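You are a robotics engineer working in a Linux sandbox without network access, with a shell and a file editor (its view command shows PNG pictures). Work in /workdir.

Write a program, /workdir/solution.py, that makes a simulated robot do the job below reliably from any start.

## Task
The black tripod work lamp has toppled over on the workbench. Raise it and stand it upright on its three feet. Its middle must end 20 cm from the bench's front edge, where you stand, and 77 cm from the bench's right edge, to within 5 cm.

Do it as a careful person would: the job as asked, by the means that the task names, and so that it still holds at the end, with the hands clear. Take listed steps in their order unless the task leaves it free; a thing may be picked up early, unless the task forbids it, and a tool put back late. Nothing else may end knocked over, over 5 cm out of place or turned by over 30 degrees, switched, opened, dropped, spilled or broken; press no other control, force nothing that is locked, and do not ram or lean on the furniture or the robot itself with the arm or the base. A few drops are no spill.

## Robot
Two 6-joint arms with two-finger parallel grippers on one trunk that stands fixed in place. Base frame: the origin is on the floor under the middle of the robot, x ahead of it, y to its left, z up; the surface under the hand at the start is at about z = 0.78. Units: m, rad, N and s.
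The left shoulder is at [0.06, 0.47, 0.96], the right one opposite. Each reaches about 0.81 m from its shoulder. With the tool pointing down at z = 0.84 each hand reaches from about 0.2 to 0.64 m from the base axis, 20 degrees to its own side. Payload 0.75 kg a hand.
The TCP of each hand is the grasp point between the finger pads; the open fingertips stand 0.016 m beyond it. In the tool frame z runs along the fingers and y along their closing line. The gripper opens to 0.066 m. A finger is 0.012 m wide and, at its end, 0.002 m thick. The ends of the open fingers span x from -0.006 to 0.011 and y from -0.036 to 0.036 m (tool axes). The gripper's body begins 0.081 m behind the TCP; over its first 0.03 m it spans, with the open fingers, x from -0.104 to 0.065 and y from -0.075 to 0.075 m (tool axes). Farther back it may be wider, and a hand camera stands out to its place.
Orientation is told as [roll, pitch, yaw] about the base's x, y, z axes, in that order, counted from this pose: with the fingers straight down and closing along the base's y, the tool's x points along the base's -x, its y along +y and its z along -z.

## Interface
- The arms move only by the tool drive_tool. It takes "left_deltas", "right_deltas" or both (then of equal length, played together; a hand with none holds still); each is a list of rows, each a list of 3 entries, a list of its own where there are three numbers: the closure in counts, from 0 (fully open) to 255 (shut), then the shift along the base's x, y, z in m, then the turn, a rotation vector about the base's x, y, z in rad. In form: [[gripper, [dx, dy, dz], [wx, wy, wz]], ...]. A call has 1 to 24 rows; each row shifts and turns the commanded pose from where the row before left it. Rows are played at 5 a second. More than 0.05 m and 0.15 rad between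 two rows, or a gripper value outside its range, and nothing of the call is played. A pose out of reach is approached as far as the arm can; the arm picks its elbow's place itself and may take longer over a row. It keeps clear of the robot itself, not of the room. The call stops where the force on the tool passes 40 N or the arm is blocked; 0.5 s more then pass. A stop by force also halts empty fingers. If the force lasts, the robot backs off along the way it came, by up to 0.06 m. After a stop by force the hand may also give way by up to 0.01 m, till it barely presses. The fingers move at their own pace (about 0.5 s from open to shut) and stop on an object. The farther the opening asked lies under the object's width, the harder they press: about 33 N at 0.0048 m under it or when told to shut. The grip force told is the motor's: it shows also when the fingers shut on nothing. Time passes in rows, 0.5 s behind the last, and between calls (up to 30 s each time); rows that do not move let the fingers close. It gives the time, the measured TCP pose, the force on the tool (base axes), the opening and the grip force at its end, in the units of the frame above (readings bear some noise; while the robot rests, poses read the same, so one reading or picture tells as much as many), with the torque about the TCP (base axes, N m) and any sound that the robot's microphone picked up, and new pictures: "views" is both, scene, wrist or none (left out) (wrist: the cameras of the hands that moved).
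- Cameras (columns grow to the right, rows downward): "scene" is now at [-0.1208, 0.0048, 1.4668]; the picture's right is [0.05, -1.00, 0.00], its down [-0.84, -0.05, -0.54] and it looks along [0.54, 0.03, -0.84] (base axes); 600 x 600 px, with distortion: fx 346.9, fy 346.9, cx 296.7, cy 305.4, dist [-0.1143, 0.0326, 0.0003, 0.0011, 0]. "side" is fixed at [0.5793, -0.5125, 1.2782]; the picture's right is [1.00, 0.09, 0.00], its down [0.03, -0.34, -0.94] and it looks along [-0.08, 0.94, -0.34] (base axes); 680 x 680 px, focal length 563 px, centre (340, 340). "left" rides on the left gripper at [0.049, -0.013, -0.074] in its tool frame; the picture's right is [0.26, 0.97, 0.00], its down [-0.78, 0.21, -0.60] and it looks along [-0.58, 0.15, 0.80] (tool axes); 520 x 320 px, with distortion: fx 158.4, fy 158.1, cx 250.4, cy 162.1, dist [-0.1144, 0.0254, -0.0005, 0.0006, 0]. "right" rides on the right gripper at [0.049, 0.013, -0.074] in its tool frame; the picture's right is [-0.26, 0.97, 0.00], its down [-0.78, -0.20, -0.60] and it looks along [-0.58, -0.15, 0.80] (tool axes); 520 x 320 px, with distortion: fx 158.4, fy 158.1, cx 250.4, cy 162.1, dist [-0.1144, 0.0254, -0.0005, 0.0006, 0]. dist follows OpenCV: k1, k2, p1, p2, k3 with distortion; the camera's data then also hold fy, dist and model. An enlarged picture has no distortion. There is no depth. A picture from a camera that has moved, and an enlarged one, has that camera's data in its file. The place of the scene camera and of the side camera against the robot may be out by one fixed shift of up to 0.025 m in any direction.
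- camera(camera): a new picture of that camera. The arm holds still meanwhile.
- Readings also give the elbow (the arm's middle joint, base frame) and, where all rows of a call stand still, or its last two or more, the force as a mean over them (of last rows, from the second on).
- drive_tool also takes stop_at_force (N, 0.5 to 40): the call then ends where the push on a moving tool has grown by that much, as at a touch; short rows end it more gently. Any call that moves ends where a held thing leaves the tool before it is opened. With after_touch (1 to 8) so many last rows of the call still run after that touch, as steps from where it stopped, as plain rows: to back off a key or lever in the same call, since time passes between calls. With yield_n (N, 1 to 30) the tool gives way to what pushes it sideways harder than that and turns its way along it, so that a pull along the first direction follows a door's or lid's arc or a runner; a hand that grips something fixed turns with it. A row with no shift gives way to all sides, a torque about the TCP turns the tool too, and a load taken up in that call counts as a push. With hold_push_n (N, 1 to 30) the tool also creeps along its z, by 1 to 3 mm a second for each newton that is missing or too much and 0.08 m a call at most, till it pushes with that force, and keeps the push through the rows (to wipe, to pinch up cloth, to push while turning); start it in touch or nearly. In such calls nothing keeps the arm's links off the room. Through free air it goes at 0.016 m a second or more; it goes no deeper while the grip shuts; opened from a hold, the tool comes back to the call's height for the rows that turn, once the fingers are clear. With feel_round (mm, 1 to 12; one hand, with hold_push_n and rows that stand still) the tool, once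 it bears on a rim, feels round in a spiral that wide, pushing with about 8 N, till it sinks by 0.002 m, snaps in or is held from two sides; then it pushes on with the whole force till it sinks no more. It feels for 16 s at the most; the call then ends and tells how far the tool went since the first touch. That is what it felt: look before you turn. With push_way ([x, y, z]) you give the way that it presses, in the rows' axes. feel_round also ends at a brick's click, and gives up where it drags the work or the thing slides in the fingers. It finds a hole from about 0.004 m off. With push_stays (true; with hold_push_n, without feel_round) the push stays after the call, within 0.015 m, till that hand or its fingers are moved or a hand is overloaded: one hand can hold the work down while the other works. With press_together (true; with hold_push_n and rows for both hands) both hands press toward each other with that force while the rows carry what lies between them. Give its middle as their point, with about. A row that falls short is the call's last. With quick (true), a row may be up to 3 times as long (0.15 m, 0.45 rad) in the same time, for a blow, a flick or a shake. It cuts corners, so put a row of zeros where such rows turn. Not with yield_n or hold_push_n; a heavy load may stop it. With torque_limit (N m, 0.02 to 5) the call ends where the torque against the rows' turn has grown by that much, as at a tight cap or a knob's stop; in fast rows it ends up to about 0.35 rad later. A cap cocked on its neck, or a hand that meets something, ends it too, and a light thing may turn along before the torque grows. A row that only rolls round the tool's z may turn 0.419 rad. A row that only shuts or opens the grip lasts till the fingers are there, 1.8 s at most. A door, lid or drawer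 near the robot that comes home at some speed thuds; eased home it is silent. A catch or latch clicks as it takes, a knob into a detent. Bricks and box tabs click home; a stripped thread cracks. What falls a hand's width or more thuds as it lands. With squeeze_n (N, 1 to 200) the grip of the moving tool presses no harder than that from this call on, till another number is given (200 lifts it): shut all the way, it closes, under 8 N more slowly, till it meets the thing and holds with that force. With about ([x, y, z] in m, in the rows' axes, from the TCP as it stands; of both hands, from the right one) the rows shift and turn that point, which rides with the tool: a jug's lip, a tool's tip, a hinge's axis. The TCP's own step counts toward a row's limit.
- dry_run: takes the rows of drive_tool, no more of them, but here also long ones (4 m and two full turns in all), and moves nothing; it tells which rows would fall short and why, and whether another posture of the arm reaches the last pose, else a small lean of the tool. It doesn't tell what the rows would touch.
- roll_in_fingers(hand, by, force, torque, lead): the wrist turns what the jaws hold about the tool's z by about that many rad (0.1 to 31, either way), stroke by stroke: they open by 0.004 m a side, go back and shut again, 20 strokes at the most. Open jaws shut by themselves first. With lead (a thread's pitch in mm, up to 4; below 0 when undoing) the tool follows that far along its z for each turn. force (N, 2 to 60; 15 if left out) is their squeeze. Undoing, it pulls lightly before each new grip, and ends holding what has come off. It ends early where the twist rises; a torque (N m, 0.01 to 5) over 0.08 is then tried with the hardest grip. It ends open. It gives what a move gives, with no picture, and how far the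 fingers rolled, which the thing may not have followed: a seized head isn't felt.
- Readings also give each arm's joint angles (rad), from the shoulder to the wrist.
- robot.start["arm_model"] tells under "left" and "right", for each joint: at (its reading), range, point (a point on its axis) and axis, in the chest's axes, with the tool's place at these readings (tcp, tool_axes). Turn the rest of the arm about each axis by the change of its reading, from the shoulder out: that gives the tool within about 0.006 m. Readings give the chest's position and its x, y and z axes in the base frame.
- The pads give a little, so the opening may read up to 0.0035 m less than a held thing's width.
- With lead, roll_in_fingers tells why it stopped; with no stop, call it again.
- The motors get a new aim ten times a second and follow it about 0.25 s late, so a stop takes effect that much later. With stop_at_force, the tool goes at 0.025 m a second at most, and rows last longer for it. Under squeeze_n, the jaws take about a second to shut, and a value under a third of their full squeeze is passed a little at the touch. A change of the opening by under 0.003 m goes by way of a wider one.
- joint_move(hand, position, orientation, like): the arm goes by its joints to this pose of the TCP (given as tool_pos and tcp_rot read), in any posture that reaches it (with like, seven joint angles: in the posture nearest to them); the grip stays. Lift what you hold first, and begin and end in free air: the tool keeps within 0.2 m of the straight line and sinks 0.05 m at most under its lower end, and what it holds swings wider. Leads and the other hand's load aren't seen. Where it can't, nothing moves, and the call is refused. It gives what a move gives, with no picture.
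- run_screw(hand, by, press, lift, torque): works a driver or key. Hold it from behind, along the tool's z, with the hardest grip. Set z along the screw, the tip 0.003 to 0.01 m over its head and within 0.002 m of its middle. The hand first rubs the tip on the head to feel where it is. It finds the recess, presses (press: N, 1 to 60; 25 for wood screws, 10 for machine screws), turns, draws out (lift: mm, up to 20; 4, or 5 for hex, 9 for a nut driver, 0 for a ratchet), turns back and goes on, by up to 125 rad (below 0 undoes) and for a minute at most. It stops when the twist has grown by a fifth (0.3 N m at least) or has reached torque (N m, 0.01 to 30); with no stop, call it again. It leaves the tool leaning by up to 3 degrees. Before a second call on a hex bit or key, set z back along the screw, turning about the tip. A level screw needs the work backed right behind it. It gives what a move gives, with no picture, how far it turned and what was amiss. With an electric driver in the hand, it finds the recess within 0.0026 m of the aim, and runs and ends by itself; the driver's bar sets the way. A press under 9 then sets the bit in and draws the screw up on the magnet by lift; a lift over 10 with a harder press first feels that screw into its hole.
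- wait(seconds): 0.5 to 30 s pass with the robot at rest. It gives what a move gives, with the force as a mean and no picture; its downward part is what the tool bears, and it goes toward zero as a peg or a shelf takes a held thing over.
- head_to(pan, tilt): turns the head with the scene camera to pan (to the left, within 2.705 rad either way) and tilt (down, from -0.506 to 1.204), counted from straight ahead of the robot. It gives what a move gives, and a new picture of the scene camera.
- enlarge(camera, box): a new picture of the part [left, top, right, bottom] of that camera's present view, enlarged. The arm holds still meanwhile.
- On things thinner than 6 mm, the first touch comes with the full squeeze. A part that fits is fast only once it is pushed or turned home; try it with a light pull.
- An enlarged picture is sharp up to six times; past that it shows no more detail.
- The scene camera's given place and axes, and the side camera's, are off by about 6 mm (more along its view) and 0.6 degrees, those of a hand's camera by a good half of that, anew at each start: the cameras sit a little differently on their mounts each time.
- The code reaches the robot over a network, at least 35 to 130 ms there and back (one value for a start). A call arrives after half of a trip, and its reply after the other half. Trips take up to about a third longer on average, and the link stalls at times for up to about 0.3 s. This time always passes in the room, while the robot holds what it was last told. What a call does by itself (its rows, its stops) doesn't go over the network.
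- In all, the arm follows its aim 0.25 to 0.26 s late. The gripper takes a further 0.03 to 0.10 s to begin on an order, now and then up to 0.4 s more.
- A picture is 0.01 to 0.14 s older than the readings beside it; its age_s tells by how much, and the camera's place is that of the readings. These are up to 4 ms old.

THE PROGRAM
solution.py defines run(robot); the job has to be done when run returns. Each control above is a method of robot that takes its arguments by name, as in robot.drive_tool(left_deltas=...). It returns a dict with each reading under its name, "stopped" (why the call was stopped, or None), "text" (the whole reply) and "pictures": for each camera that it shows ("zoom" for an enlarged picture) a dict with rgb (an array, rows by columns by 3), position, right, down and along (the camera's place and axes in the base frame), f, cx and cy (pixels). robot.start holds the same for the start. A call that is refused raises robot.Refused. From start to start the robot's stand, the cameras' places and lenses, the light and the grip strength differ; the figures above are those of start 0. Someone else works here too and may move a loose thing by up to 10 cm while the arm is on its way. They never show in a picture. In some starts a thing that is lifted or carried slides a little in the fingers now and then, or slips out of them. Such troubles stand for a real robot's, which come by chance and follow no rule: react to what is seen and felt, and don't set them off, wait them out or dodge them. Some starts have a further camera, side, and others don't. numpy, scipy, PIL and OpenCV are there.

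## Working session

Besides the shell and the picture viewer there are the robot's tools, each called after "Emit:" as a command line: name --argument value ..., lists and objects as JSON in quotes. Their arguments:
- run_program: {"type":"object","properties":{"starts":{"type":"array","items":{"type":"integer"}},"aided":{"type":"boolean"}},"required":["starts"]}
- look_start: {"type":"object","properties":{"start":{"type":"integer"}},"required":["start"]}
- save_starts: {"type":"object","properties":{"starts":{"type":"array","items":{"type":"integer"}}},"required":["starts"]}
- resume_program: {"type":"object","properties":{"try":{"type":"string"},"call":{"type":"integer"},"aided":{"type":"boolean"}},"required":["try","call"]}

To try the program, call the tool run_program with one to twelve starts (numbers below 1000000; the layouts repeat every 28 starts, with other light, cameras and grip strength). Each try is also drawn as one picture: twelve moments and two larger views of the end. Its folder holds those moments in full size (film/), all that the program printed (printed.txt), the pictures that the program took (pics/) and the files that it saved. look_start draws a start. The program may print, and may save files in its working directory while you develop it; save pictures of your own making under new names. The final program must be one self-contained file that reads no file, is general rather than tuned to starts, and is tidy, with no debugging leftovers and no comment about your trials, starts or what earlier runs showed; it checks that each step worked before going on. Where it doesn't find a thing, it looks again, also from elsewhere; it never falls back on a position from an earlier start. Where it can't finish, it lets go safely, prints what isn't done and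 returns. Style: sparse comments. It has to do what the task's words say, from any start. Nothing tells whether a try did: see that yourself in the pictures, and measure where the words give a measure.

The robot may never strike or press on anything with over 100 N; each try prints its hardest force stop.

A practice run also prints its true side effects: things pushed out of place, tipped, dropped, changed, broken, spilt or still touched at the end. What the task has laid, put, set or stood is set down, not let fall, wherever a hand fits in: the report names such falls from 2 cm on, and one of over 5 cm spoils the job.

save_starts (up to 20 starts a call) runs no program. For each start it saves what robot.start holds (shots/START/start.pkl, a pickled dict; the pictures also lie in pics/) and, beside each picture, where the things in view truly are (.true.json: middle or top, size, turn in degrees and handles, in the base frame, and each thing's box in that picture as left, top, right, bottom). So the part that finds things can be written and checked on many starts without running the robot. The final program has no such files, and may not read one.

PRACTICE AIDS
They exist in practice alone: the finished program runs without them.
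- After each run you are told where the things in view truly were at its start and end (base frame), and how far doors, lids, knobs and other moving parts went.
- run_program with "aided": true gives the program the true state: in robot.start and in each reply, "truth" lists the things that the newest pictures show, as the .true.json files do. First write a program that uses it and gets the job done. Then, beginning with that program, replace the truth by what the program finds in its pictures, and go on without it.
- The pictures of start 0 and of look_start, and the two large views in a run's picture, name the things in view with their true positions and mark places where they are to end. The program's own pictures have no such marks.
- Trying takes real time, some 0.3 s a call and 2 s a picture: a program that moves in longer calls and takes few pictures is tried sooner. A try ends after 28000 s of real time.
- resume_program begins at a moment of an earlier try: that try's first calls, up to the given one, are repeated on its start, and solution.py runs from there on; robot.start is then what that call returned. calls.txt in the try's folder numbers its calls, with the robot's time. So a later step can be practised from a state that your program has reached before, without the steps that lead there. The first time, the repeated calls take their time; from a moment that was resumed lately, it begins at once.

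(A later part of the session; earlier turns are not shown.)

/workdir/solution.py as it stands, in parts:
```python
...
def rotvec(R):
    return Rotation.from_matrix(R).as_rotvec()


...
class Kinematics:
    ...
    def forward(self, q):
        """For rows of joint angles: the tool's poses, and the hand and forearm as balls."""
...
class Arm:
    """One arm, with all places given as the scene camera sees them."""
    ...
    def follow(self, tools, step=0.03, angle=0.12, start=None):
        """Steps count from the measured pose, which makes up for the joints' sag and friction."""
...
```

View /workdir/runs/014_start24/film.png

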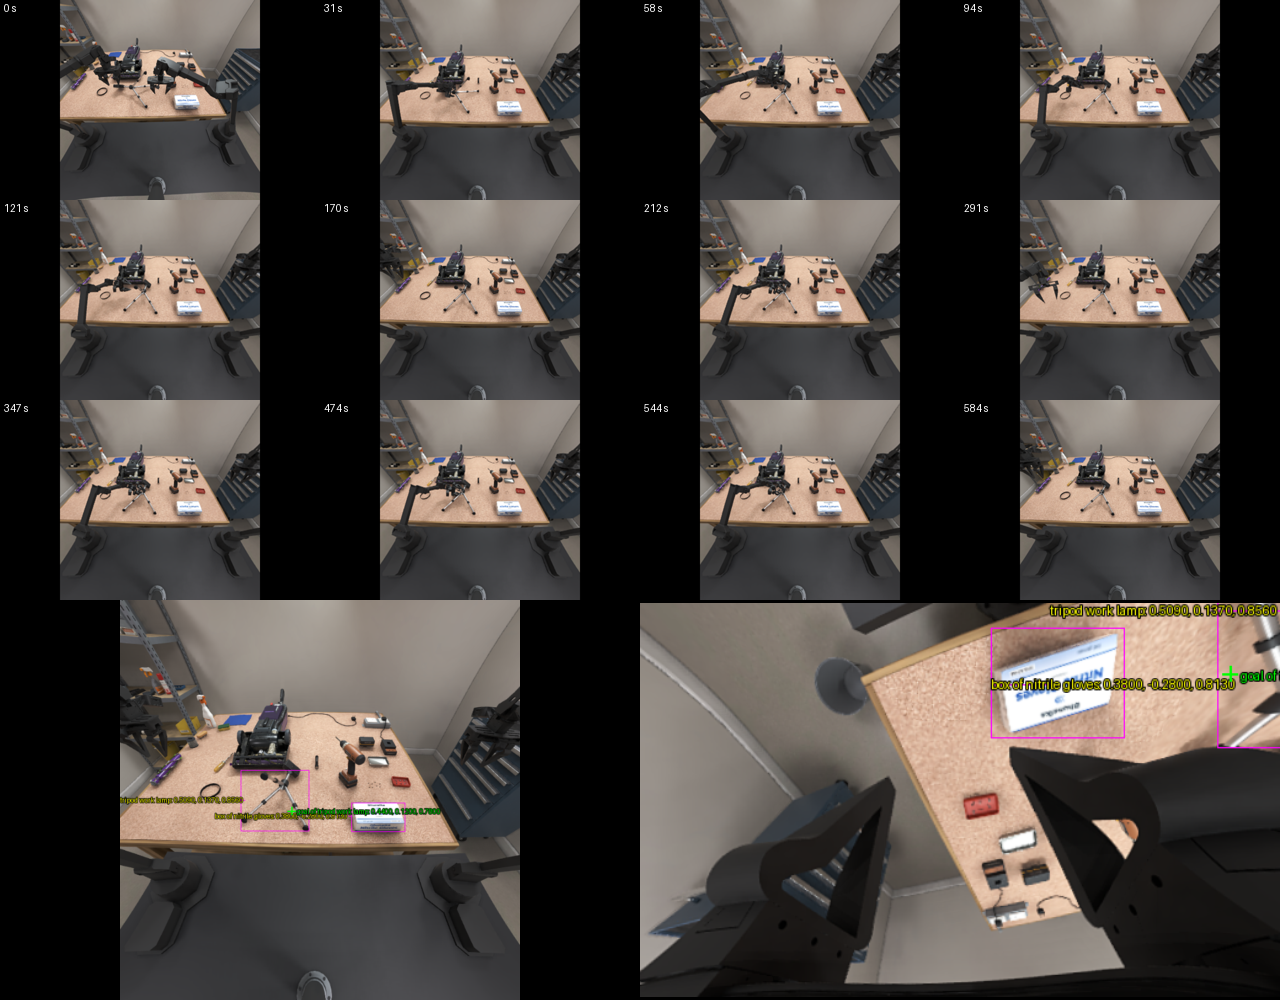

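```bash
cd /workdir && cat src/[a-e]*.py > solution.py && cat >> solution.py <<'E'
def run(robot):
    arm = Arm(robot, "left")
    arm.follow([arm.park], 0.04)
    def show(r):
        print({k: v for k, v in r.items() if k not in ("text", "pictures") and not k.startswith(("left_", "right_", "chest", "head"))})
        print([l for l in r["text"].split("\n") if not l.startswith(("left_", "right_", "chest", "head"))])
    rows = [[0, [0.0, 0, 0.04], [0, 0, 0]]] * 10
    show(robot.dry_run(left_deltas=rows[:1]))
    show(robot.dry_run(left_deltas=rows))
    r = robot.drive_tool(left_deltas=rows); show(r); print(r["left_tool_pos"], r["left_joint angles"])
    arm.reading = r
    arm.follow([arm.park], 0.04)
    q0 = arm.joints
    for via in ([0.1, -1.0, 1.5, 0.2, 1.6, 0.2], [0.1, -0.9, 2.2, 0.2, 1.6, 0.2], [0.1, -1.2, 1.2, 0.2, 1.6, 0.2]):
        tools = arm.model.forward(np.linspace(q0, via, 13)[1:])[0]
        last, rows = arm.tool, []
        for T in tools:
            rows.append([0, (T[:3, 3] - last[:3, 3]).tolist(), rotvec(T[:3, :3] @ last[:3, :3].T).tolist()]); last = T
        print(via); show(robot.dry_run(left_deltas=rows))
E
```

```text
(no output)
```

Emit:
run_program --starts '[24]' --aided true

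```text
start 24: the program ran to its end; ended at 5 s after 8 calls; force stops 0; side effects: none; picture: runs/015_start24/film.png
truly, at the start (base frame, m): tripod work lamp middle [0.575, 0.194, 0.856], turned 1.0 degrees; bench front edge top [0.38, 0.2, 0.78], turned -90.0 degrees; box of nitrile gloves middle [0.38, -0.28, 0.813], turned -90.0 degrees; brown cordless drill middle [0.636, -0.186, 0.916], turned 25.0 degrees; yellow direction slider middle [0.659, -0.176, 0.951], slid to 0.0 (shut -0.005, open 0.005); work lamp head middle [0.602, 0.396, 0.83], turned to -0.0 degrees (shut 0.0, open 50.0); drill trigger middle [0.673, -0.17, 0.934], slid to -0.0 (shut 0.0, open 0.008); drill clutch ring middle [0.702, -0.156, 0.978], turned to 60.0 degrees (shut 0.0, open 120.0); yellow lamp switch middle [0.612, 0.431, 0.825], turned to -12.0 degrees (shut -12.0, open 12.0)
truly, at the end (base frame, m): tripod work lamp middle [0.575, 0.194, 0.856], turned 1.0 degrees; bench front edge top [0.38, 0.2, 0.78], turned -90.0 degrees; box of nitrile gloves middle [0.38, -0.28, 0.813], turned -90.0 degrees; brown cordless drill middle [0.636, -0.186, 0.916], turned 25.0 degrees; yellow direction slider middle [0.659, -0.176, 0.951], slid to 0.0 (shut -0.005, open 0.005); drill trigger middle [0.673, -0.17, 0.934], slid to -0.0 (shut 0.0, open 0.008); work lamp head middle [0.602, 0.396, 0.83], turned to -0.0 degrees (shut 0.0, open 50.0); yellow lamp switch middle [0.612, 0.431, 0.825], turned to -12.0 degrees (shut -12.0, open 12.0); drill clutch ring middle [0.702, -0.156, 0.978], turned to 60.0 degrees (shut 0.0, open 120.0)
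truly, parts that move: yellow direction slider slides from -5 (shut) to 5 (open) mm: 0 at the start, 0 to 0 on the way, 0 at the end; work lamp head turns from 0 (shut) to 50 (open) degrees: -0 at the start, -0 to -0 on the way, -0 at the end; drill trigger slides from 0 (shut) to 8 (open) mm: -0 at the start, -0 to -0 on the way, -0 at the end; drill clutch ring turns from 0 (shut) to 120 (open) degrees: 60 at the start, 60 to 60 on the way, 60 at the end; yellow lamp switch turns from -12 (shut) to 12 (open) degrees: -12 at the start, -12 to -12 on the way, -12 at the end
.186, 0.916], 'size': [0.126, 0.057, 0.18], 'yaw': 25.0, 'tilt': 180, 'foot_top_z': [0.826, 1.006]}, {'name': 'yellow direction slider', 'centre': [0.659, -0.176, 0.951], 'moves': 'slides', 'axis': [0.42, -0.91, 0.0], 'now': 0.0, 'shut_open': [-0.005, 0.005]}, {'name': 'drill trigger', 'centre': [0.673, -0.17, 0.934], 'moves': 'slides', 'axis': [-0.91, -0.42, 0.0], 'now': -0.0, 'shut_open': [0.0, 0.008]}, {'name': 'work lamp head', 'centre': [0.602, 0.396, 0.83], 'moves': 'turns', 'axis': [-0.68, 0.31, 0.66], 'pivot': [0.588, 0.351, 0.836], 'now': -0.0, 'shut_open': [0.0, 50.0]}, {'name': 'yellow lamp switch', 'centre': [0.612, 0.431, 0.825], 'moves': 'turns', 'axis': [-0.67, 0.1, -0.73], 'pivot': [0.612, 0.429, 0.825], 'now': -12.0, 'shut_open': [-12.0, 12.0]}, {'name': 'drill clutch ring', 'centre': [0.702, -0.156, 0.978], 'moves': 'turns', 'axis': [0.91, 0.42, 0.0], 'pivot': [0.703, -0.156, 0.978], 'now': 60.0, 'shut_open': [0.0, 120.0]}]}
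['every row is in reach']
[0.1, -1.2, 1.2, 0.2, 1.6, 0.2]
{'stopped': None, 'every row is in reach': '', 'truth': [{'name': 'tripod work lamp', 'centre': [0.575, 0.194, 0.856], 'size': [0.323, 0.304, 0.325], 'yaw': 1.0, 'tilt': 98, 'foot_top_z': [0.629, 1.083]}, {'name': 'bench front edge', 'top': [0.38, 0.2, 0.78], 'size': [1.56, 0.25], 'yaw': -90.0}, {'name': 'box of nitrile gloves', 'centre': [0.38, -0.28, 0.813], 'size': [0.215, 0.122, 0.066], 'yaw': -90.0, 'tilt': 0, 'foot_top_z': [0.78, 0.846]}, {'name': 'brown cordless drill', 'centre': [0.636, -0.186, 0.916], 'size': [0.126, 0.057, 0.18], 'yaw': 25.0, 'tilt': 180, 'foot_top_z': [0.826, 1.006]}, {'name': 'yellow direction slider', 'centre': [0.659, -0.176, 0.951], 'moves': 'slides', 'axis': [0.42, -0.91, 0.0], 'now': 0.0, 'shut_open': [-0.005, 0.005]}, {'name': 'drill trigger', 'centre': [0.673, -0.17, 0.934], 'moves': 'slides', 'axis': [-0.91, -0.42, 0.0], 'now': -0.0, 'shut_open': [0.0, 0.008]}, {'name': 'work lamp head', 'centre': [0.602, 0.396, 0.83], 'moves': 'turns', 'axis': [-0.68, 0.31, 0.66], 'pivot': [0.588, 0.351, 0.836], 'now': -0.0, 'shut_open': [0.0, 50.0]}, {'name': 'yellow lamp switch', 'centre': [0.612, 0.431, 0.825], 'moves': 'turns', 'axis': [-0.67, 0.1, -0.73], 'pivot': [0.612, 0.429, 0.825], 'now': -12.0, 'shut_open': [-12.0, 12.0]}, {'name': 'drill clutch ring', 'centre': [0.702, -0.156, 0.978], 'moves': 'turns', 'axis': [0.91, 0.42, 0.0], 'pivot': [0.703, -0.156, 0.978], 'now': 60.0, 'shut_open': [0.0, 120.0]}]}
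['every row is in reach']
```

```bash
cd /workdir && ls && wc -l src/*.py && cat solution.py | head -60 && cut -c1-1500 runs/015_start24/printed.txt | head -80
```

```text
ba.pkl
ba.py
bench0.pkl
dev.py
exp1.py
exp_common.py
fits.pkl
hover.pkl
lg.sh
mkdrop.py
mont.py
pics
runs
shape.py
shots
solution.py
src
src_v1
src_v2
start0
t1.py
t10.py
t11.py
t12.py
t13.py
t14.py
t15.py
t2.py
t3.py
t4.py
t5.py
t6.py
t7.py
t8.py
t9.py
tab.py
tri.py
v
  163 src/a_geom.py
  197 src/b_vision.py
   81 src/c_bench.py
  148 src/d_arm.py
  127 src/e_plan.py
  283 src/f_job.py
  999 total
"""Raise the toppled tripod work lamp and stand it at its place on the bench."""
from collections import Counter, namedtuple
from contextlib import suppress
from itertools import product

import cv2
import numpy as np
from scipy.ndimage import binary_propagation, distance_transform_edt, map_coordinates
from scipy.spatial import ConvexHull
from scipy.spatial.distance import cdist
from scipy.spatial.transform import Rotation

FROM_FRONT, FROM_RIGHT = 0.20, 0.77
BENCH_Z, RIM, TALLEST, STAND_ABOVE_BENCH = 0.78, 0.014, 0.25, 0.06
UP = np.array([0.0, 0.0, 1.0])
DOWN = np.diag([-1.0, 1.0, -1.0])


class Trouble(Exception):
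    """A step did not work."""


def ask(robot, control, **arguments):
    try:
        return getattr(robot, control)(**arguments)
    except robot.Refused as refusal:
        raise Trouble(f"{control} was refused ({refusal})") from None


# ---------------------------------------------------------------- geometry

def unit(v):
    return np.asarray(v, float) / np.linalg.norm(v)


def turn(rotvec):
    return Rotation.from_rotvec(rotvec).as_matrix()


def rotvec(R):
    return Rotation.from_matrix(R).as_rotvec()


def pose(R=np.eye(3), p=(0, 0, 0)):
    T = np.eye(4)
    T[:3, :3], T[:3, 3] = R, p
    return T


def apply(T, X):
    return np.asarray(X) @ T[:3, :3].T + T[:3, 3]


def turned_about(T, w, point):
    R = turn(w)
    return pose(R, point - R @ point) @ T


def shifted(T, d):
    return pose(p=d) @ T
{'stopped': None, 'every row is in reach': '', 'truth': [{'name': 'tripod work lamp', 'centre': [0.575, 0.194, 0.856], 'size': [0.323, 0.304, 0.325], 'yaw': 1.0, 'tilt': 98, 'foot_top_z': [0.629, 1.083]}, {'name': 'bench front edge', 'top': [0.38, 0.2, 0.78], 'size': [1.56, 0.25], 'yaw': -90.0}, {'name': 'box of nitrile gloves', 'centre': [0.38, -0.28, 0.813], 'size': [0.215, 0.122, 0.066], 'yaw': -90.0, 'tilt': 0, 'foot_top_z': [0.78, 0.846]}, {'name': 'brown cordless drill', 'centre': [0.636, -0.186, 0.916], 'size': [0.126, 0.057, 0.18], 'yaw': 25.0, 'tilt': 180, 'foot_top_z': [0.826, 1.006]}, {'name': 'yellow direction slider', 'centre': [0.659, -0.176, 0.951], 'moves': 'slides', 'axis': [0.42, -0.91, 0.0], 'now': 0.0, 'shut_open': [-0.005, 0.005]}, {'name': 'drill trigger', 'centre': [0.673, -0.17, 0.934], 'moves': 'slides', 'axis': [-0.91, -0.42, 0.0], 'now': -0.0, 'shut_open': [0.0, 0.008]}, {'name': 'drill clutch ring', 'centre': [0.702, -0.156, 0.978], 'moves':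 'turns', 'axis': [0.91, 0.42, 0.0], 'pivot': [0.703, -0.156, 0.978], 'now': 60.0, 'shut_open': [0.0, 120.0]}, {'name': 'work lamp head', 'centre': [0.602, 0.396, 0.83], 'moves': 'turns', 'axis': [-0.68, 0.31, 0.66], 'pivot': [0.588, 0.351, 0.836], 'now': -0.0, 'shut_open': [0.0, 50.0]}, {'name': 'yellow lamp switch', 'centre': [0.612, 0.431, 0.825], 'moves': 'turns', 'axis': [-0.67, 0.1, -0.73], 'pivot': [0.612, 0.429, 0.825], 'now': -12.0, 'shut_open': [-12.0, 12.0]}]}
['every row is in reach']
{'stopped': None, 'left hand would fall short': 'row 3, 4, 5, 6, 7, 8, 9, 10 (row 3: joint 5 at its end (1 is at the shoulder); short by 0.041 m and 0.0 rad; no clear posture reaches the last pose from here)', 'truth': [{'name': 'tripod work lamp', 'centre': [0.575, 0.194, 0.856], 'size': [0.323, 0.304, 0.325], 'yaw': 1.0, 'tilt': 98, 'foot_top_z': [0.629, 1.083]}, {'name': 'bench front edge', 'top': [0.38, 0.2, 0.78], 'size': [1.56, 0.25], 'yaw': -90.0}, {'name': 'box of nitrile gloves', 'centre': [0.38, -0.28, 0.813], 'size': [0.215, 0.122, 0.066], 'yaw': -90.0, 'tilt': 0, 'foot_top_z': [0.78, 0.846]}, {'name': 'brown cordless drill', 'centre': [0.636, -0.186, 0.916], 'size': [0.126, 0.057, 0.18], 'yaw': 25.0, 'tilt': 180, 'foot_top_z': [0.826, 1.006]}, {'name': 'yellow direction slider', 'centre': [0.659, -0.176, 0.951], 'moves': 'slides', 'axis': [0.42, -0.91, 0.0], 'now': 0.0, 'shut_open': [-0.005, 0.005]}, {'name': 'drill trigger', 'centre': [0.673, -0.17, 0.934], 'moves': 'slides', 'axis': [-0.91, -0.42, 0.0], 'now': -0.0, 'shut_open': [0.0, 0.008]}, {'name': 'drill clutch ring', 'centre': [0.702, -0.156, 0.978], 'moves': 'turns', 'axis': [0.91, 0.42, 0.0], 'pivot': [0.703, -0.156, 0.978], 'now': 60.0, 'shut_open': [0.0, 120.0]}, {'name': 'work lamp head', 'centre': [0.602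, 0.396, 0.83], 'moves': 'turns', 'axis': [-0.68, 0.31, 0.66], 'pivot': [0.588, 0.351, 0.836], 'now': -0.0, 'shut_open': [0.0, 50.0]}, {'name': 'yellow lamp switch', 'centre': [0.612, 0.431, 0.825], '
['left hand would fall short: row 3, 4, 5, 6, 7, 8, 9, 10 (row 3: joint 5 at its end (1 is at the shoulder); short by 0.041 m and 0.0 rad; no clear posture reaches the last pose from here)']
{'stopped': None, 'time': 3.4, 'left hand out of reach, approached as far as the arm can': 'row 3 (row 3: joint 5 at its end (1 is at the shoulder); short by 0.042 m and 0.0 rad)', "left joints allow a turn about the tool's z of": [2.793, -3.142], 'truth': [{'name': 'tripod work lamp', 'centre': [0.575, 0.194, 0.856], 'size': [0.323, 0.304, 0.325], 'yaw': 1.0, 'tilt': 98, 'foot_top_z': [0.629, 1.083]}, {'name': 'bench front edge', 'top': [0.38, 0.2, 0.78], 'size': [1.56, 0.25], 'yaw': -90.0}, {'name': 'box of nitrile gloves', 'centre': [0.38, -0.28, 0.813], 'size': [0.215, 0.122, 0.066], 'yaw': -90.0, 'tilt': 0, 'foot_top_z': [0.78, 0.846]}, {'name': 'brown cordless drill', 'centre': [0.636, -0.186, 0.916], 'size': [0.126, 0.057, 0.18], 'yaw': 25.0, 'tilt': 180, 'foot_top_z': [0.826, 1.006]}, {'name': 'yellow direction slider', 'centre': [0.659, -0.176, 0.951], 'moves': 'slides', 'axis': [0.42, -0.91, 0.0], 'now': 0.0, 'shut_open': [-0.005, 0.005]}, {'name': 'drill trigger', 'centre': [0.673, -0.17, 0.934], 'moves': 'slides', 'axis': [-0.91, -0.42, 0.0], 'now': -0.0, 'shut_open': [0.0, 0.008]}, {'name': 'drill clutch ring', 'centre': [0.702, -0.156, 0.978], 'moves': 'turns', 'axis': [0.91, 0.42, 0.0], 'pivot': [0.703, -0.156, 0.978], 'now': 60.0, 'shut_open': [0.0, 120.0]}]}
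['time: 3.4', 'left hand out of reach, approached as far as the arm can: row 3 (row 3: joint 5 at its end (1 is at the shoulder); short by 0.042 m and 0.0 rad)', "left joints allow a turn about the tool's z of: [2.793, -3.142]"]
[0.328, 0.5006, 1.2413] [-0.122, -0.115, 0.0, 1.059, 0.016, 2.187, -0.115]
[0.1, -1.0, 1.5, 0.2, 1.6, 0.2]
{'stopped': None, 'left hand would fall short': "row 10, 11, 12 (row 10: the arm can't take that pose from this posture; short by 0.022 m and 0.087 rad; another posture of the arm reaches the last pose)", 'truth': [{'name': 'tripod work lamp', 'centre': [0.575, 0.194, 0.856], 'size': [0.323, 0.304, 0.325], 'yaw': 1.0, 'tilt': 98, 'foot_top_z': [0.629, 1.083]}, {'name': 'bench front edge', 'top': [0.38, 0.2, 0.78], 'size': [1.56, 0.25], 'yaw': -90.0}, {'name': 'box of nitrile gloves', 'centre': [0.38, -0.28, 0.813], 'size': [0.215, 0.122, 0.066], 'yaw': -90.0, 'tilt': 0, 'foot_top_z': [0.78, 0.846]}, {'name': 'brown cordless drill', 'centre': [0.636, -0.186, 0.916], 'size': [0.126, 0.057, 0.18], 'yaw': 25.0, 'tilt': 180, 'foot_top_z': [0.826, 1.006]}, {'name': 'yellow direction slider', 'centre': [0.659, -0.176, 0.951], 'moves': 'slides', 'axis': [0.42, -0.91, 0.0], 'now': 0.0, 'shut_open': [-0.005, 0.005]}, {'name': 'drill trigger', 'centre': [0.673, -0.17, 0.934], 'moves': 'slides', 'axis': [-0.91, -0.42, 0.0], 'now': -0.0, 'shut_open': [0.0, 0.008]}, {'name': 'work lamp head', 'centre': [0.602, 0.396, 0.83], 'moves': 'turns', 'axis': [-0.68, 0.31, 0.66], 'pivot': [0.588, 0.351, 0.836], 'now': -0.0, 'shut_open': [0.0, 50.0]}, {'name': 'yellow lamp switch', 'centre': [0.612, 0.431, 0.825], 'moves': 'turns', 'axis': [-0.67, 0.1, -0.73], 'pivot': [0.612, 0.429, 0.825], 'now': -12.0, 'shut_open': [-12.0, 12.0]}, {'name': 'drill clutch ring', 'centre':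 [0.702, -0.156, 0.978], 'mo
["left hand would fall short: row 10, 11, 12 (row 10: the arm can't take that pose from this posture; short by 0.022 m and 0.087 rad; another posture of the arm reaches the last pose)"]
[0.1, -0.9, 2.2, 0.2, 1.6, 0.2]
{'stopped': None, 'every row is in reach': '', 'truth': [{'name': 'tripod work lamp', 'centre': [0.575, 0.194, 0.856], 'size': [0.323, 0.304, 0.325], 'yaw': 1.0, 'tilt': 98, 'foot_top_z': [0.629, 1.083]}, {'name': 'bench front edge', 'top': [0.38, 0.2, 0.78], 'size': [1.56, 0.25], 'yaw': -90.0}, {'name': 'box of nitrile gloves', 'centre': [0.38, -0.28, 0.813], 'size': [0.215, 0.122, 0.066], 'yaw': -90.0, 'tilt': 0, 'foot_top_z': [0.78, 0.846]}, {'name': 'brown cordless drill', 'centre': [0.636, -0.186, 0.916], 'size': [0.126, 0.057, 0.18], 'yaw': 25.0, 'tilt': 180, 'foot_top_z': [0.826, 1.006]}, {'name': 'yellow direction slider', 'centre': [0.659, -0.176, 0.951], 'moves': 'slides', 'axis': [0.42, -0.91, 0.0], 'now': 0.0, 'shut_open': [-0.005, 0.005]}, {'name': 'drill trigger', 'centre': [0.673, -0.17, 0.934], 'moves': 'slides', 'axis': [-0.91, -0.42, 0.0], 'now': -0.0, 'shut_open': [0.0, 0.008]}, {'name': 'work lamp head', 'centre': [0.602, 0.396, 0.83], 'moves': 'turns', 'axis': [-0.68, 0.31, 0.66], 'pivot': [0.588, 0.351, 0.836], 'now': -0.0, 'shut_open': [0.0, 50.0]}, {'name': 'yellow lamp switch', 'centre': [0.612, 0.431, 0.825], 'moves': 'turns', 'axis': [-0.67, 0.1, -0.73], 'pivot': [0.612, 0.429, 0.825], 'now': -12.0, 'shut_open': [-12.0, 12.0]}, {'name': 'drill clutch ring', 'centre': [0.702, -0.156, 0.978], 'moves': 'turns', 'axis': [0.91, 0.42, 0.0], 'pivot': [0.703, -0.156, 0.978], 'now': 60.0, 'shut_open': [0.0, 120.0]}]}
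['every row is in reach']
[0.1, -1.2, 1.2, 0.2, 1.6, 0.2]
{'stopped': None, 'every row is in reach': '', 'truth': [{'name': 'tripod work lamp', 'centre': [0.575, 0.194, 0.856], 'size': [0.323, 0.304, 0.325], 'yaw': 1.0, 'tilt': 98, 'foot_top_z': [0.629, 1.083]}, {'name': 'bench front edge', 'top': [0.38, 0.2, 0.78], 'size': [1.56, 0.25], 'yaw': -90.0}, {'name': 'box of nitrile gloves', 'centre': [0.38, -0.28, 0.813], 'size': [0.215, 0.122, 0.066], 'yaw': -90.0, 'tilt': 0, 'foot_top_z': [0.78, 0.846]}, {'name': 'brown cordless drill', 'centre': [0.636, -0.186, 0.916], 'size': [0.126, 0.057, 0.18], 'yaw': 25.0, 'tilt': 180, 'foot_top_z': [0.826, 1.006]}, {'name': 'yellow direction slider', 'centre': [0.659, -0.176, 0.951], 'moves': 'slides', 'axis': [0.42, -0.91, 0.0], 'now': 0.0, 'shut_open': [-0.005, 0.005]}, {'name': 'drill trigger', 'centre': [0.673, -0.17, 0.934], 'moves': 'slides', 'axis': [-0.91, -0.42, 0.0], 'now': -0.0, 'shut_open': [0.0, 0.008]}, {'name': 'work lamp head', 'centre': [0.602, 0.396, 0.83], 'moves': 'turns', 'axis': [-0.68, 0.31, 0.66], 'pivot': [0.588, 0.351, 0.836], 'now': -0.0, 'shut_open': [0.0, 50.0]}, {'name': 'yellow lamp switch', 'centre': [0.612, 0.431, 0.825], 'moves': 'turns', 'axis': [-0.67, 0.1, -0.73], 'pivot': [0.612, 0.429, 0.825], 'now': -12.0, 'shut_open': [-12.0, 12.0]}, {'name': 'drill clutch ring', 'centre': [0.702, -0.156, 0.978], 'moves': 'turns', 'axis': [0.91, 0.42, 0.0], 'pivot': [0.703, -0.156, 0.978], 'now': 60.0, 'shut_open': [0.0, 120.0]}]}
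['every row is in reach']
```

```bash
cd /workdir && ls src && cat src/a*.py src/b*.py
```

```text
a_geom.py
b_vision.py
c_bench.py
d_arm.py
e_plan.py
f_job.py
"""Raise the toppled tripod work lamp and stand it at its place on the bench."""
from collections import Counter, namedtuple
from contextlib import suppress
from itertools import product

import cv2
import numpy as np
from scipy.ndimage import binary_propagation, distance_transform_edt, map_coordinates
from scipy.spatial import ConvexHull
from scipy.spatial.distance import cdist
from scipy.spatial.transform import Rotation

FROM_FRONT, FROM_RIGHT = 0.20, 0.77
BENCH_Z, RIM, TALLEST, STAND_ABOVE_BENCH = 0.78, 0.014, 0.25, 0.06
UP = np.array([0.0, 0.0, 1.0])
DOWN = np.diag([-1.0, 1.0, -1.0])


class Trouble(Exception):
    """A step did not work."""


def ask(robot, control, **arguments):
    try:
        return getattr(robot, control)(**arguments)
    except robot.Refused as refusal:
        raise Trouble(f"{control} was refused ({refusal})") from None


# ---------------------------------------------------------------- geometry

def unit(v):
    return np.asarray(v, float) / np.linalg.norm(v)


def turn(rotvec):
    return Rotation.from_rotvec(rotvec).as_matrix()


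def rotvec(R):
    return Rotation.from_matrix(R).as_rotvec()


def pose(R=np.eye(3), p=(0, 0, 0)):
    T = np.eye(4)
    T[:3, :3], T[:3, 3] = R, p
    return T


def apply(T, X):
    return np.asarray(X) @ T[:3, :3].T + T[:3, 3]


def turned_about(T, w, point):
    R = turn(w)
    return pose(R, point - R @ point) @ T


def shifted(T, d):
    return pose(p=d) @ T


def difference(A, B, point=(0, 0, 0)):
    """Distance and angle between two poses of one body, measured at a point of it."""
    return (np.linalg.norm(apply(A, point) - apply(B, point)),
            np.linalg.norm(rotvec(A[:3, :3] @ B[:3, :3].T)))


def lean(T):
    return np.arccos(np.clip(T[2, 2], -1, 1))


def levelling(v):
    """Shortest turn that makes v point up."""
    axis = np.cross(v, UP)
    return axis / max(np.linalg.norm(axis), 1e-9) * np.arccos(np.clip(v[2], -1, 1))


def gap(a, b):
    """Least distance between two sets of balls (x, y, z, radius)."""
    a, b = a.reshape(-1, 4), b.reshape(-1, 4)
    return (cdist(a[:, :3], b[:, :3]) - a[:, 3:] - b[:, 3]).min()


def carried(balls, poses):
    """The balls at each of the poses."""
    poses = np.asarray(poses).reshape(-1, 4, 4)
    centres = balls[:, :3] @ poses[:, :3, :3].transpose(0, 2, 1) + poses[:, None, :3, 3]
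    return np.dstack([centres, np.broadcast_to(balls[:, 3], centres.shape[:2])])


def radial(angle):
    return np.array([np.cos(angle), np.sin(angle), 0.0])


# ---------------------------------------------------------------- the lamp
# Lamp frame: origin between the soles, z up the column. The legs look alike after a third of a turn.

def rod(a, b, ra, rb):
    w = unit(b - a)
    u = unit(np.cross(w, [0.0, 1.0, 0.0]))
    t = np.linspace(0, 2 * np.pi, 16, endpoint=False)
    ring = np.outer(np.cos(t), u) + np.outer(np.sin(t), np.cross(w, u))
    return np.r_[a + ra * ring, b + rb * ring]


def block(z, half, r):
    signs = np.array([[i, j, k] for i in (-1, 1) for j in (-1, 1) for k in (-1, 1)])
    corner = np.array(half) - r + r * np.r_[np.eye(3), np.ones((1, 3)) / np.sqrt(3)]
    return np.concatenate([z * UP + s * corner for s in signs])


LEGS = [radial(np.radians(a)) for a in (48, 168, 288)]
FEET = np.array([0.1715 * e for e in LEGS])
COLLARS = [(0.0967 * e + 0.094 * UP, 0.0837 * e + 0.1083 * UP) for e in LEGS]
RODS = ([(f + 0.012 * UP, a, 0.0062) for f, (a, _) in zip(FEET, COLLARS)]
        + [(b, 0.012 * e + 0.186 * UP, 0.0078) for e, (_, b) in zip(LEGS, COLLARS)]
        + [(0.2193 * UP, 0.296 * UP, 0.0088), (0.15 * UP, 0.1848 * UP, 0.0088)])
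HUB, HINGE = 0.202 * UP, 0.3177 * UP
THIRDS = [pose(turn(k * 2 * np.pi / 3 * UP)) for k in range(3)]
BLACK_PARTS = 9


class Shape:
    """The lamp with its head tipped and turned: convex parts (the black ones first), and balls that fill it."""

    def __init__(self, nod, third):
        self.nod, self.third = nod, third
        head = THIRDS[third] @ turned_about(pose(), [nod, 0, 0], HINGE)
        # Halfway between the column and the centre of a box round the three feet.
        self.middle = apply(THIRDS[third], 0.017 * radial(np.radians(140)))
        self.parts = ([rod(f, f + 0.0137 * UP, 0.0149, 0.0104) for f in FEET]
                      + [rod(a, b, 0.0104, 0.0104) for a, b in COLLARS]
                      + [rod(0.1848 * UP, 0.2193 * UP, 0.0219, 0.0219),
                         apply(THIRDS[third], block(0.3105, (0.0105, 0.0138, 0.0147), 0.003)),
                         apply(head, block(0.3653, (0.0498, 0.0158, 0.0343), 0.005))]
                      + [rod(a, b, r, r) for a, b, r in RODS])
        points = np.concatenate(self.parts)
        self.hull = points[ConvexHull(points).vertices]
        self.balls = np.array(
            [[*p, r] for a, b, r in RODS for p in np.linspace(a, b, 7)]
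            + [[*(f + 0.007 * UP), 0.015] for f in FEET] + [[*(a + b) / 2, 0.012] for a, b in COLLARS]
            + [[*HUB, 0.023], [*HINGE, 0.018]]
            + [[*apply(head, [x, 0, z]), 0.021] for x in (-0.034, 0, 0.034) for z in (0.348, 0.383)])

    def lowest(self, T):
        return apply(T, self.hull)[:, 2].min()

    def resting_poses(self):
        """Upright, and lying on each pair of feet and the head; the hub over the origin."""
        turns, feet = [np.eye(3)], np.concatenate(self.parts[:3])
        for e in LEGS:
            for angle in np.radians(np.arange(85, 120, 0.25)):
                R = turn(levelling(np.cos(angle) * UP + np.sin(angle) * e))
                if (self.parts[BLACK_PARTS - 1] @ R[2]).min() <= (feet @ R[2]).min():
                    break
            turns.append(R)
        return [pose(R, [*-(R @ HUB)[:2], -self.lowest(pose(R))]) for R in turns]


SHAPES = [Shape(nod, third) for nod in np.radians(np.arange(0, 51, 5)) for third in range(3)]


# ---------------------------------------------------------------- seeing the lamp

class Picture:
    def __init__(self, data, shift=0.0):
        self.rgb = np.asarray(data["rgb"])
        self.height, self.width = self.rgb.shape[:2]
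        self.position = np.array(data["position"], float) + shift
        self.axes = np.array([data["right"], data["down"], data["along"]], float)
        self.f = np.array([data["f"], data.get("fy", data["f"])], float)
        self.centre = np.array([data["cx"], data["cy"]]) - 0.5
        self.dist = np.array(data.get("dist", np.zeros(5)), float)
        grey = cv2.GaussianBlur(self.rgb.mean(2).astype(np.float32), (0, 0), 0.6)
        self.grey = grey / max(np.percentile(grey, 85), 1.0)
        self.dark = np.clip((0.55 - self.grey) / 0.2, 0, 1)

    def depth(self, X):
        return (X - self.position) @ self.axes[2]

    def project(self, X):
        d = (X - self.position) @ self.axes.T
        q = d[..., :2] / np.maximum(d[..., 2:], 0.01)
        r2 = np.minimum((q * q).sum(-1, keepdims=True), 6.0)
        k1, k2, p1, p2 = self.dist[:4]
        q = q * (1 + k1 * r2 + k2 * r2 ** 2 + 2 * (q @ [p2, p1])[..., None]) + r2 * [p2, p1]
        return self.centre + self.f * q

    def inside(self, uv, margin=0):
        return ((uv >= margin) & (uv <= [self.width - 1 - margin, self.height - 1 - margin])).all(-1)

    def sample(self, uv, image=None):
        image = self.grey if image is None else image
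        return map_coordinates(image, [uv[..., 1], uv[..., 0]], order=1, mode="nearest")

    def scale(self, X):
        """Pixels per metre at X."""
        return self.f[0] / np.maximum(self.depth(X), 0.03)


def outline(pic, shape, T):
    """Points on the black parts' free outline: lamp point, pixel, outward normal, part."""
    cover = np.zeros((pic.height, pic.width), np.uint8)
    found = [(np.zeros((0, 3)), np.zeros((0, 2)), np.zeros((0, 2)), np.zeros(0, int))]
    for part, V in enumerate(shape.parts):
        X = apply(T, V)
        if pic.depth(X).min() < 0.02:
            continue
        uv = pic.project(X)
        a = cv2.convexHull(uv.astype(np.float32), returnPoints=False)[:, 0]
        cv2.fillConvexPoly(cover, np.round(uv[a] * 16).astype(np.int32), 1 + (part >= BLACK_PARTS), shift=4)
        if part < BLACK_PARTS:
            b = np.roll(a, -1)
            side = uv[b] - uv[a]
            length = np.linalg.norm(side, axis=1) + 1e-9
            ends = np.cumsum(length)
            count = 60 if part == BLACK_PARTS - 1 else 36
            s = (np.arange(count) + 0.5) * ends[-1] / count
            i = np.searchsorted(ends, s)
            w = (1 - (ends[i] - s) / length[i])[:, None]
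            point = V[a[i]] * (1 - w) + V[b[i]] * w
            normal = side[i, ::-1] * [1, -1] / length[i, None]
            found.append((point, pic.project(apply(T, point)), normal, np.full(count, part)))
    point, uv, normal, part = (np.concatenate(x) for x in zip(*found))
    free = pic.inside(uv, 4)
    outside, inside = (cover[tuple(np.round(uv[free] + s * normal[free]).astype(int).T[::-1])] for s in (2.5, -2))
    free[free] = (outside == 0) & (inside < 2)
    return point[free], uv[free], normal[free], part[free]


def edge_offsets(pic, uv, normal, reach):
    """Pixels along each normal to the nearest step from black to bright; nan where there is none."""
    top = np.ceil(min(reach.max(), 40))
    s = np.arange(-top - 2, top + 2.1, 0.5)
    grey = pic.sample(uv[:, None] + s[:, None] * normal[:, None])
    inner, outer, slope, s = grey[:, :-8], grey[:, 8:], grey[:, 5:-3] - grey[:, 3:-5], s[4:-4]
    step = (inner < 0.42) & (outer > 0.4) & (outer > 1.6 * inner) & (np.abs(s) <= reach[:, None])
    merit = step * slope * np.exp(-(s / reach[:, None]) ** 2)
    row, j = np.arange(len(uv)), merit.argmax(1)
    middle = (inner[row, j] + outer[row, j]) / 2
    fine = np.clip((middle - grey[row, j + 4]) / np.maximum(slope[row, j], 1e-3), -1, 1)
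    return np.where(merit[row, j] > 0.02, s[j] + fine, np.nan)


def refine(pic, shape, T, doubt):
    """Fit the lamp's pose to the picture's edges, starting within about `doubt` (rad, m) of it."""
    start, prior = T, np.diag(np.repeat(doubt, 3) ** -2.0)
    for reach in (0.012, 0.009, 0.006, 0.004, 0.003, 0.002, 0.002):
        point, uv, normal, _ = outline(pic, shape, T)
        if len(uv) < 12:
            break
        scale = pic.scale(apply(T, point))
        offset = edge_offsets(pic, uv, normal, np.maximum(reach * scale, 1.5))
        ok = np.isfinite(offset)
        if ok.sum() < 12:
            break
        point, normal, edge = point[ok], normal[ok], uv[ok] + offset[ok, None] * normal[ok]
        spread = np.maximum(0.3 * reach * scale[ok], 0.5)
        for _ in range(3):
            X, hub = apply(T, point), apply(T, HUB)
            uv = pic.project(X)
            miss = ((edge - uv) * normal).sum(1) / spread
            slope = np.stack([((pic.project(X + 1e-4 * e) - uv) * normal).sum(1) for e in np.eye(3)], 1) / 1e-4
            J = np.c_[np.cross(X - hub, slope), slope] / spread[:, None]
            weight = 0.2 / (1 + miss ** 2)
            drift = np.r_[rotvec(T[:3, :3] @ start[:3, :3].T), hub - apply(start, HUB)]
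            step = np.linalg.solve(J.T * weight @ J + prior, J.T @ (weight * miss) - prior @ drift)
            T = shifted(turned_about(T, step[:3], hub), step[3:])
    return T


def agreement(pic, shape, T):
    """Per black part: the share of its outline that the picture confirms, less what it refutes."""
    point, uv, normal, part = outline(pic, shape, T)
    if len(uv) == 0:
        return np.zeros(BLACK_PARTS)
    scale = pic.scale(apply(T, point))
    slack = np.maximum(0.0012 * scale, 0.9)
    confirmed = np.abs(edge_offsets(pic, uv, normal, 2 * slack)) < slack
    refuted = pic.sample(uv - np.outer([0.003, 0.006, 0.009], scale)[..., None] * normal).min(0) > 0.55
    votes = np.bincount(part, confirmed * 1.0 - refuted, BLACK_PARTS)
    return votes / np.maximum(np.bincount(part, minlength=BLACK_PARTS), 14)


def blob_maps(pic):
    """For a radius in pixels: how much each pixel looks like a black part with a bright surround."""
    maps = {}

    def blobs(radius):
        r = max(int(round(radius)), 2)
        if r not in maps:
            core = cv2.GaussianBlur(pic.dark, (0, 0), 0.4 * r)
            maps[r] = core * (1.15 - cv2.blur(pic.dark, (5 * r, 5 * r))) - 0.5 * (1 - core)
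        return maps[r]
    return blobs


def resting_guesses(pic, shape, bench_z, count=8):
    """The likeliest places of a lamp at rest, by a search over the bench."""
    cell, pad = 0.005, 60
    xs, ys = np.arange(0.1, 1.0, cell), np.arange(-0.55, 0.9, cell)
    grid = np.stack(np.meshgrid(xs, ys, indexing="ij"), -1)
    blobs = blob_maps(pic)
    centres = np.array([V.mean(0) for V in shape.parts[:BLACK_PARTS]])
    radii = [0.012] * 3 + [0.01] * 3 + [0.02, 0.013, 0.025]
    guesses = []
    for rest in shape.resting_poses():
        spots, layers = apply(rest, centres), []
        for spot, radius in zip(spots, radii):
            X = np.dstack([grid, np.full(grid.shape[:2], bench_z + spot[2])])
            uv = pic.project(X)
            layer = pic.sample(uv, blobs(radius * pic.scale(X.mean((0, 1))))) * pic.inside(uv)
            layers.append(np.pad(cv2.dilate(layer.astype(np.float32), np.ones((3, 3))), pad))
        for yaw in np.radians(np.arange(0, 360, 3)):
            R = turn(yaw * UP)
            steps = pad + np.round(spots @ R[:2].T / cell).astype(int)
            total = sum(layer[i:i + len(xs), j:j + len(ys)] for layer, (i, j) in zip(layers, steps))
            i, j = np.unravel_index(total.argmax(), total.shape)
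            guesses.append((total[i, j], pose(R, [xs[i], ys[j], bench_z]) @ rest))
    best = []
    for _, T in sorted(guesses, key=lambda g: -g[0]):
        if all(d > 0.02 or a > 0.12 for d, a in (difference(T, B, HUB) for B in best)):
            best.append(T)
            if len(best) == count:
                break
    return best


def nearby_guesses(pic, shape, T, doubt, pivot, count=4):
    """The likeliest poses within about `doubt` (rad about the pivot, m) of T, by a random search that narrows in."""
    point, _, normal, part = (x[::2] for x in outline(pic, shape, T))
    if len(point) == 0:
        return []
    spread, random = np.repeat(doubt, 3), np.random.default_rng(0)
    arms, scale = apply(T, point) - pivot, pic.scale(apply(T, point))[:, None]
    weight = 1 / np.maximum(np.bincount(part)[part], 7)

    def merit(moves, width):
        uv = pic.project(arms @ turn(moves[:, :3]).transpose(0, 2, 1) + pivot + moves[:, None, 3:])
        step = width * scale * normal
        contrast = (pic.sample(uv - step, pic.dark) - pic.sample(uv + step, pic.dark)) * pic.inside(uv)
        return contrast @ weight - 0.04 * ((moves / spread) ** 2).sum(1)

    moves = random.normal(size=(3000, 6)) * spread
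    moves = moves[np.argsort(-merit(moves, 0.01))[:24]]
    for jitter, width in ((0.4, 0.01), (0.3, 0.008), (0.2, 0.006), (0.15, 0.005), (0.1, 0.004), (0.06, 0.003)):
        trials = moves[:, None] + random.normal(size=(len(moves), 50, 6)) * spread * jitter
        trials[:, 0] = moves
        merits = merit(trials.reshape(-1, 6), width).reshape(len(moves), -1)
        moves = trials[np.arange(len(moves)), merits.argmax(1)]
    return [shifted(turned_about(T, m[:3], pivot), m[3:]) for m in moves[np.argsort(-merits.max(1))[:count]]]


def best_fit(pic, shape, guesses, doubt=(0.05, 0.012)):
    """The best of the refined guesses, and how many parts' worth of outline agree with it."""
    fits = [refine(pic, shape, guess, doubt) for guess in guesses]
    return max(((T, agreement(pic, shape, T).sum()) for T in fits), key=lambda fit: fit[1])
```

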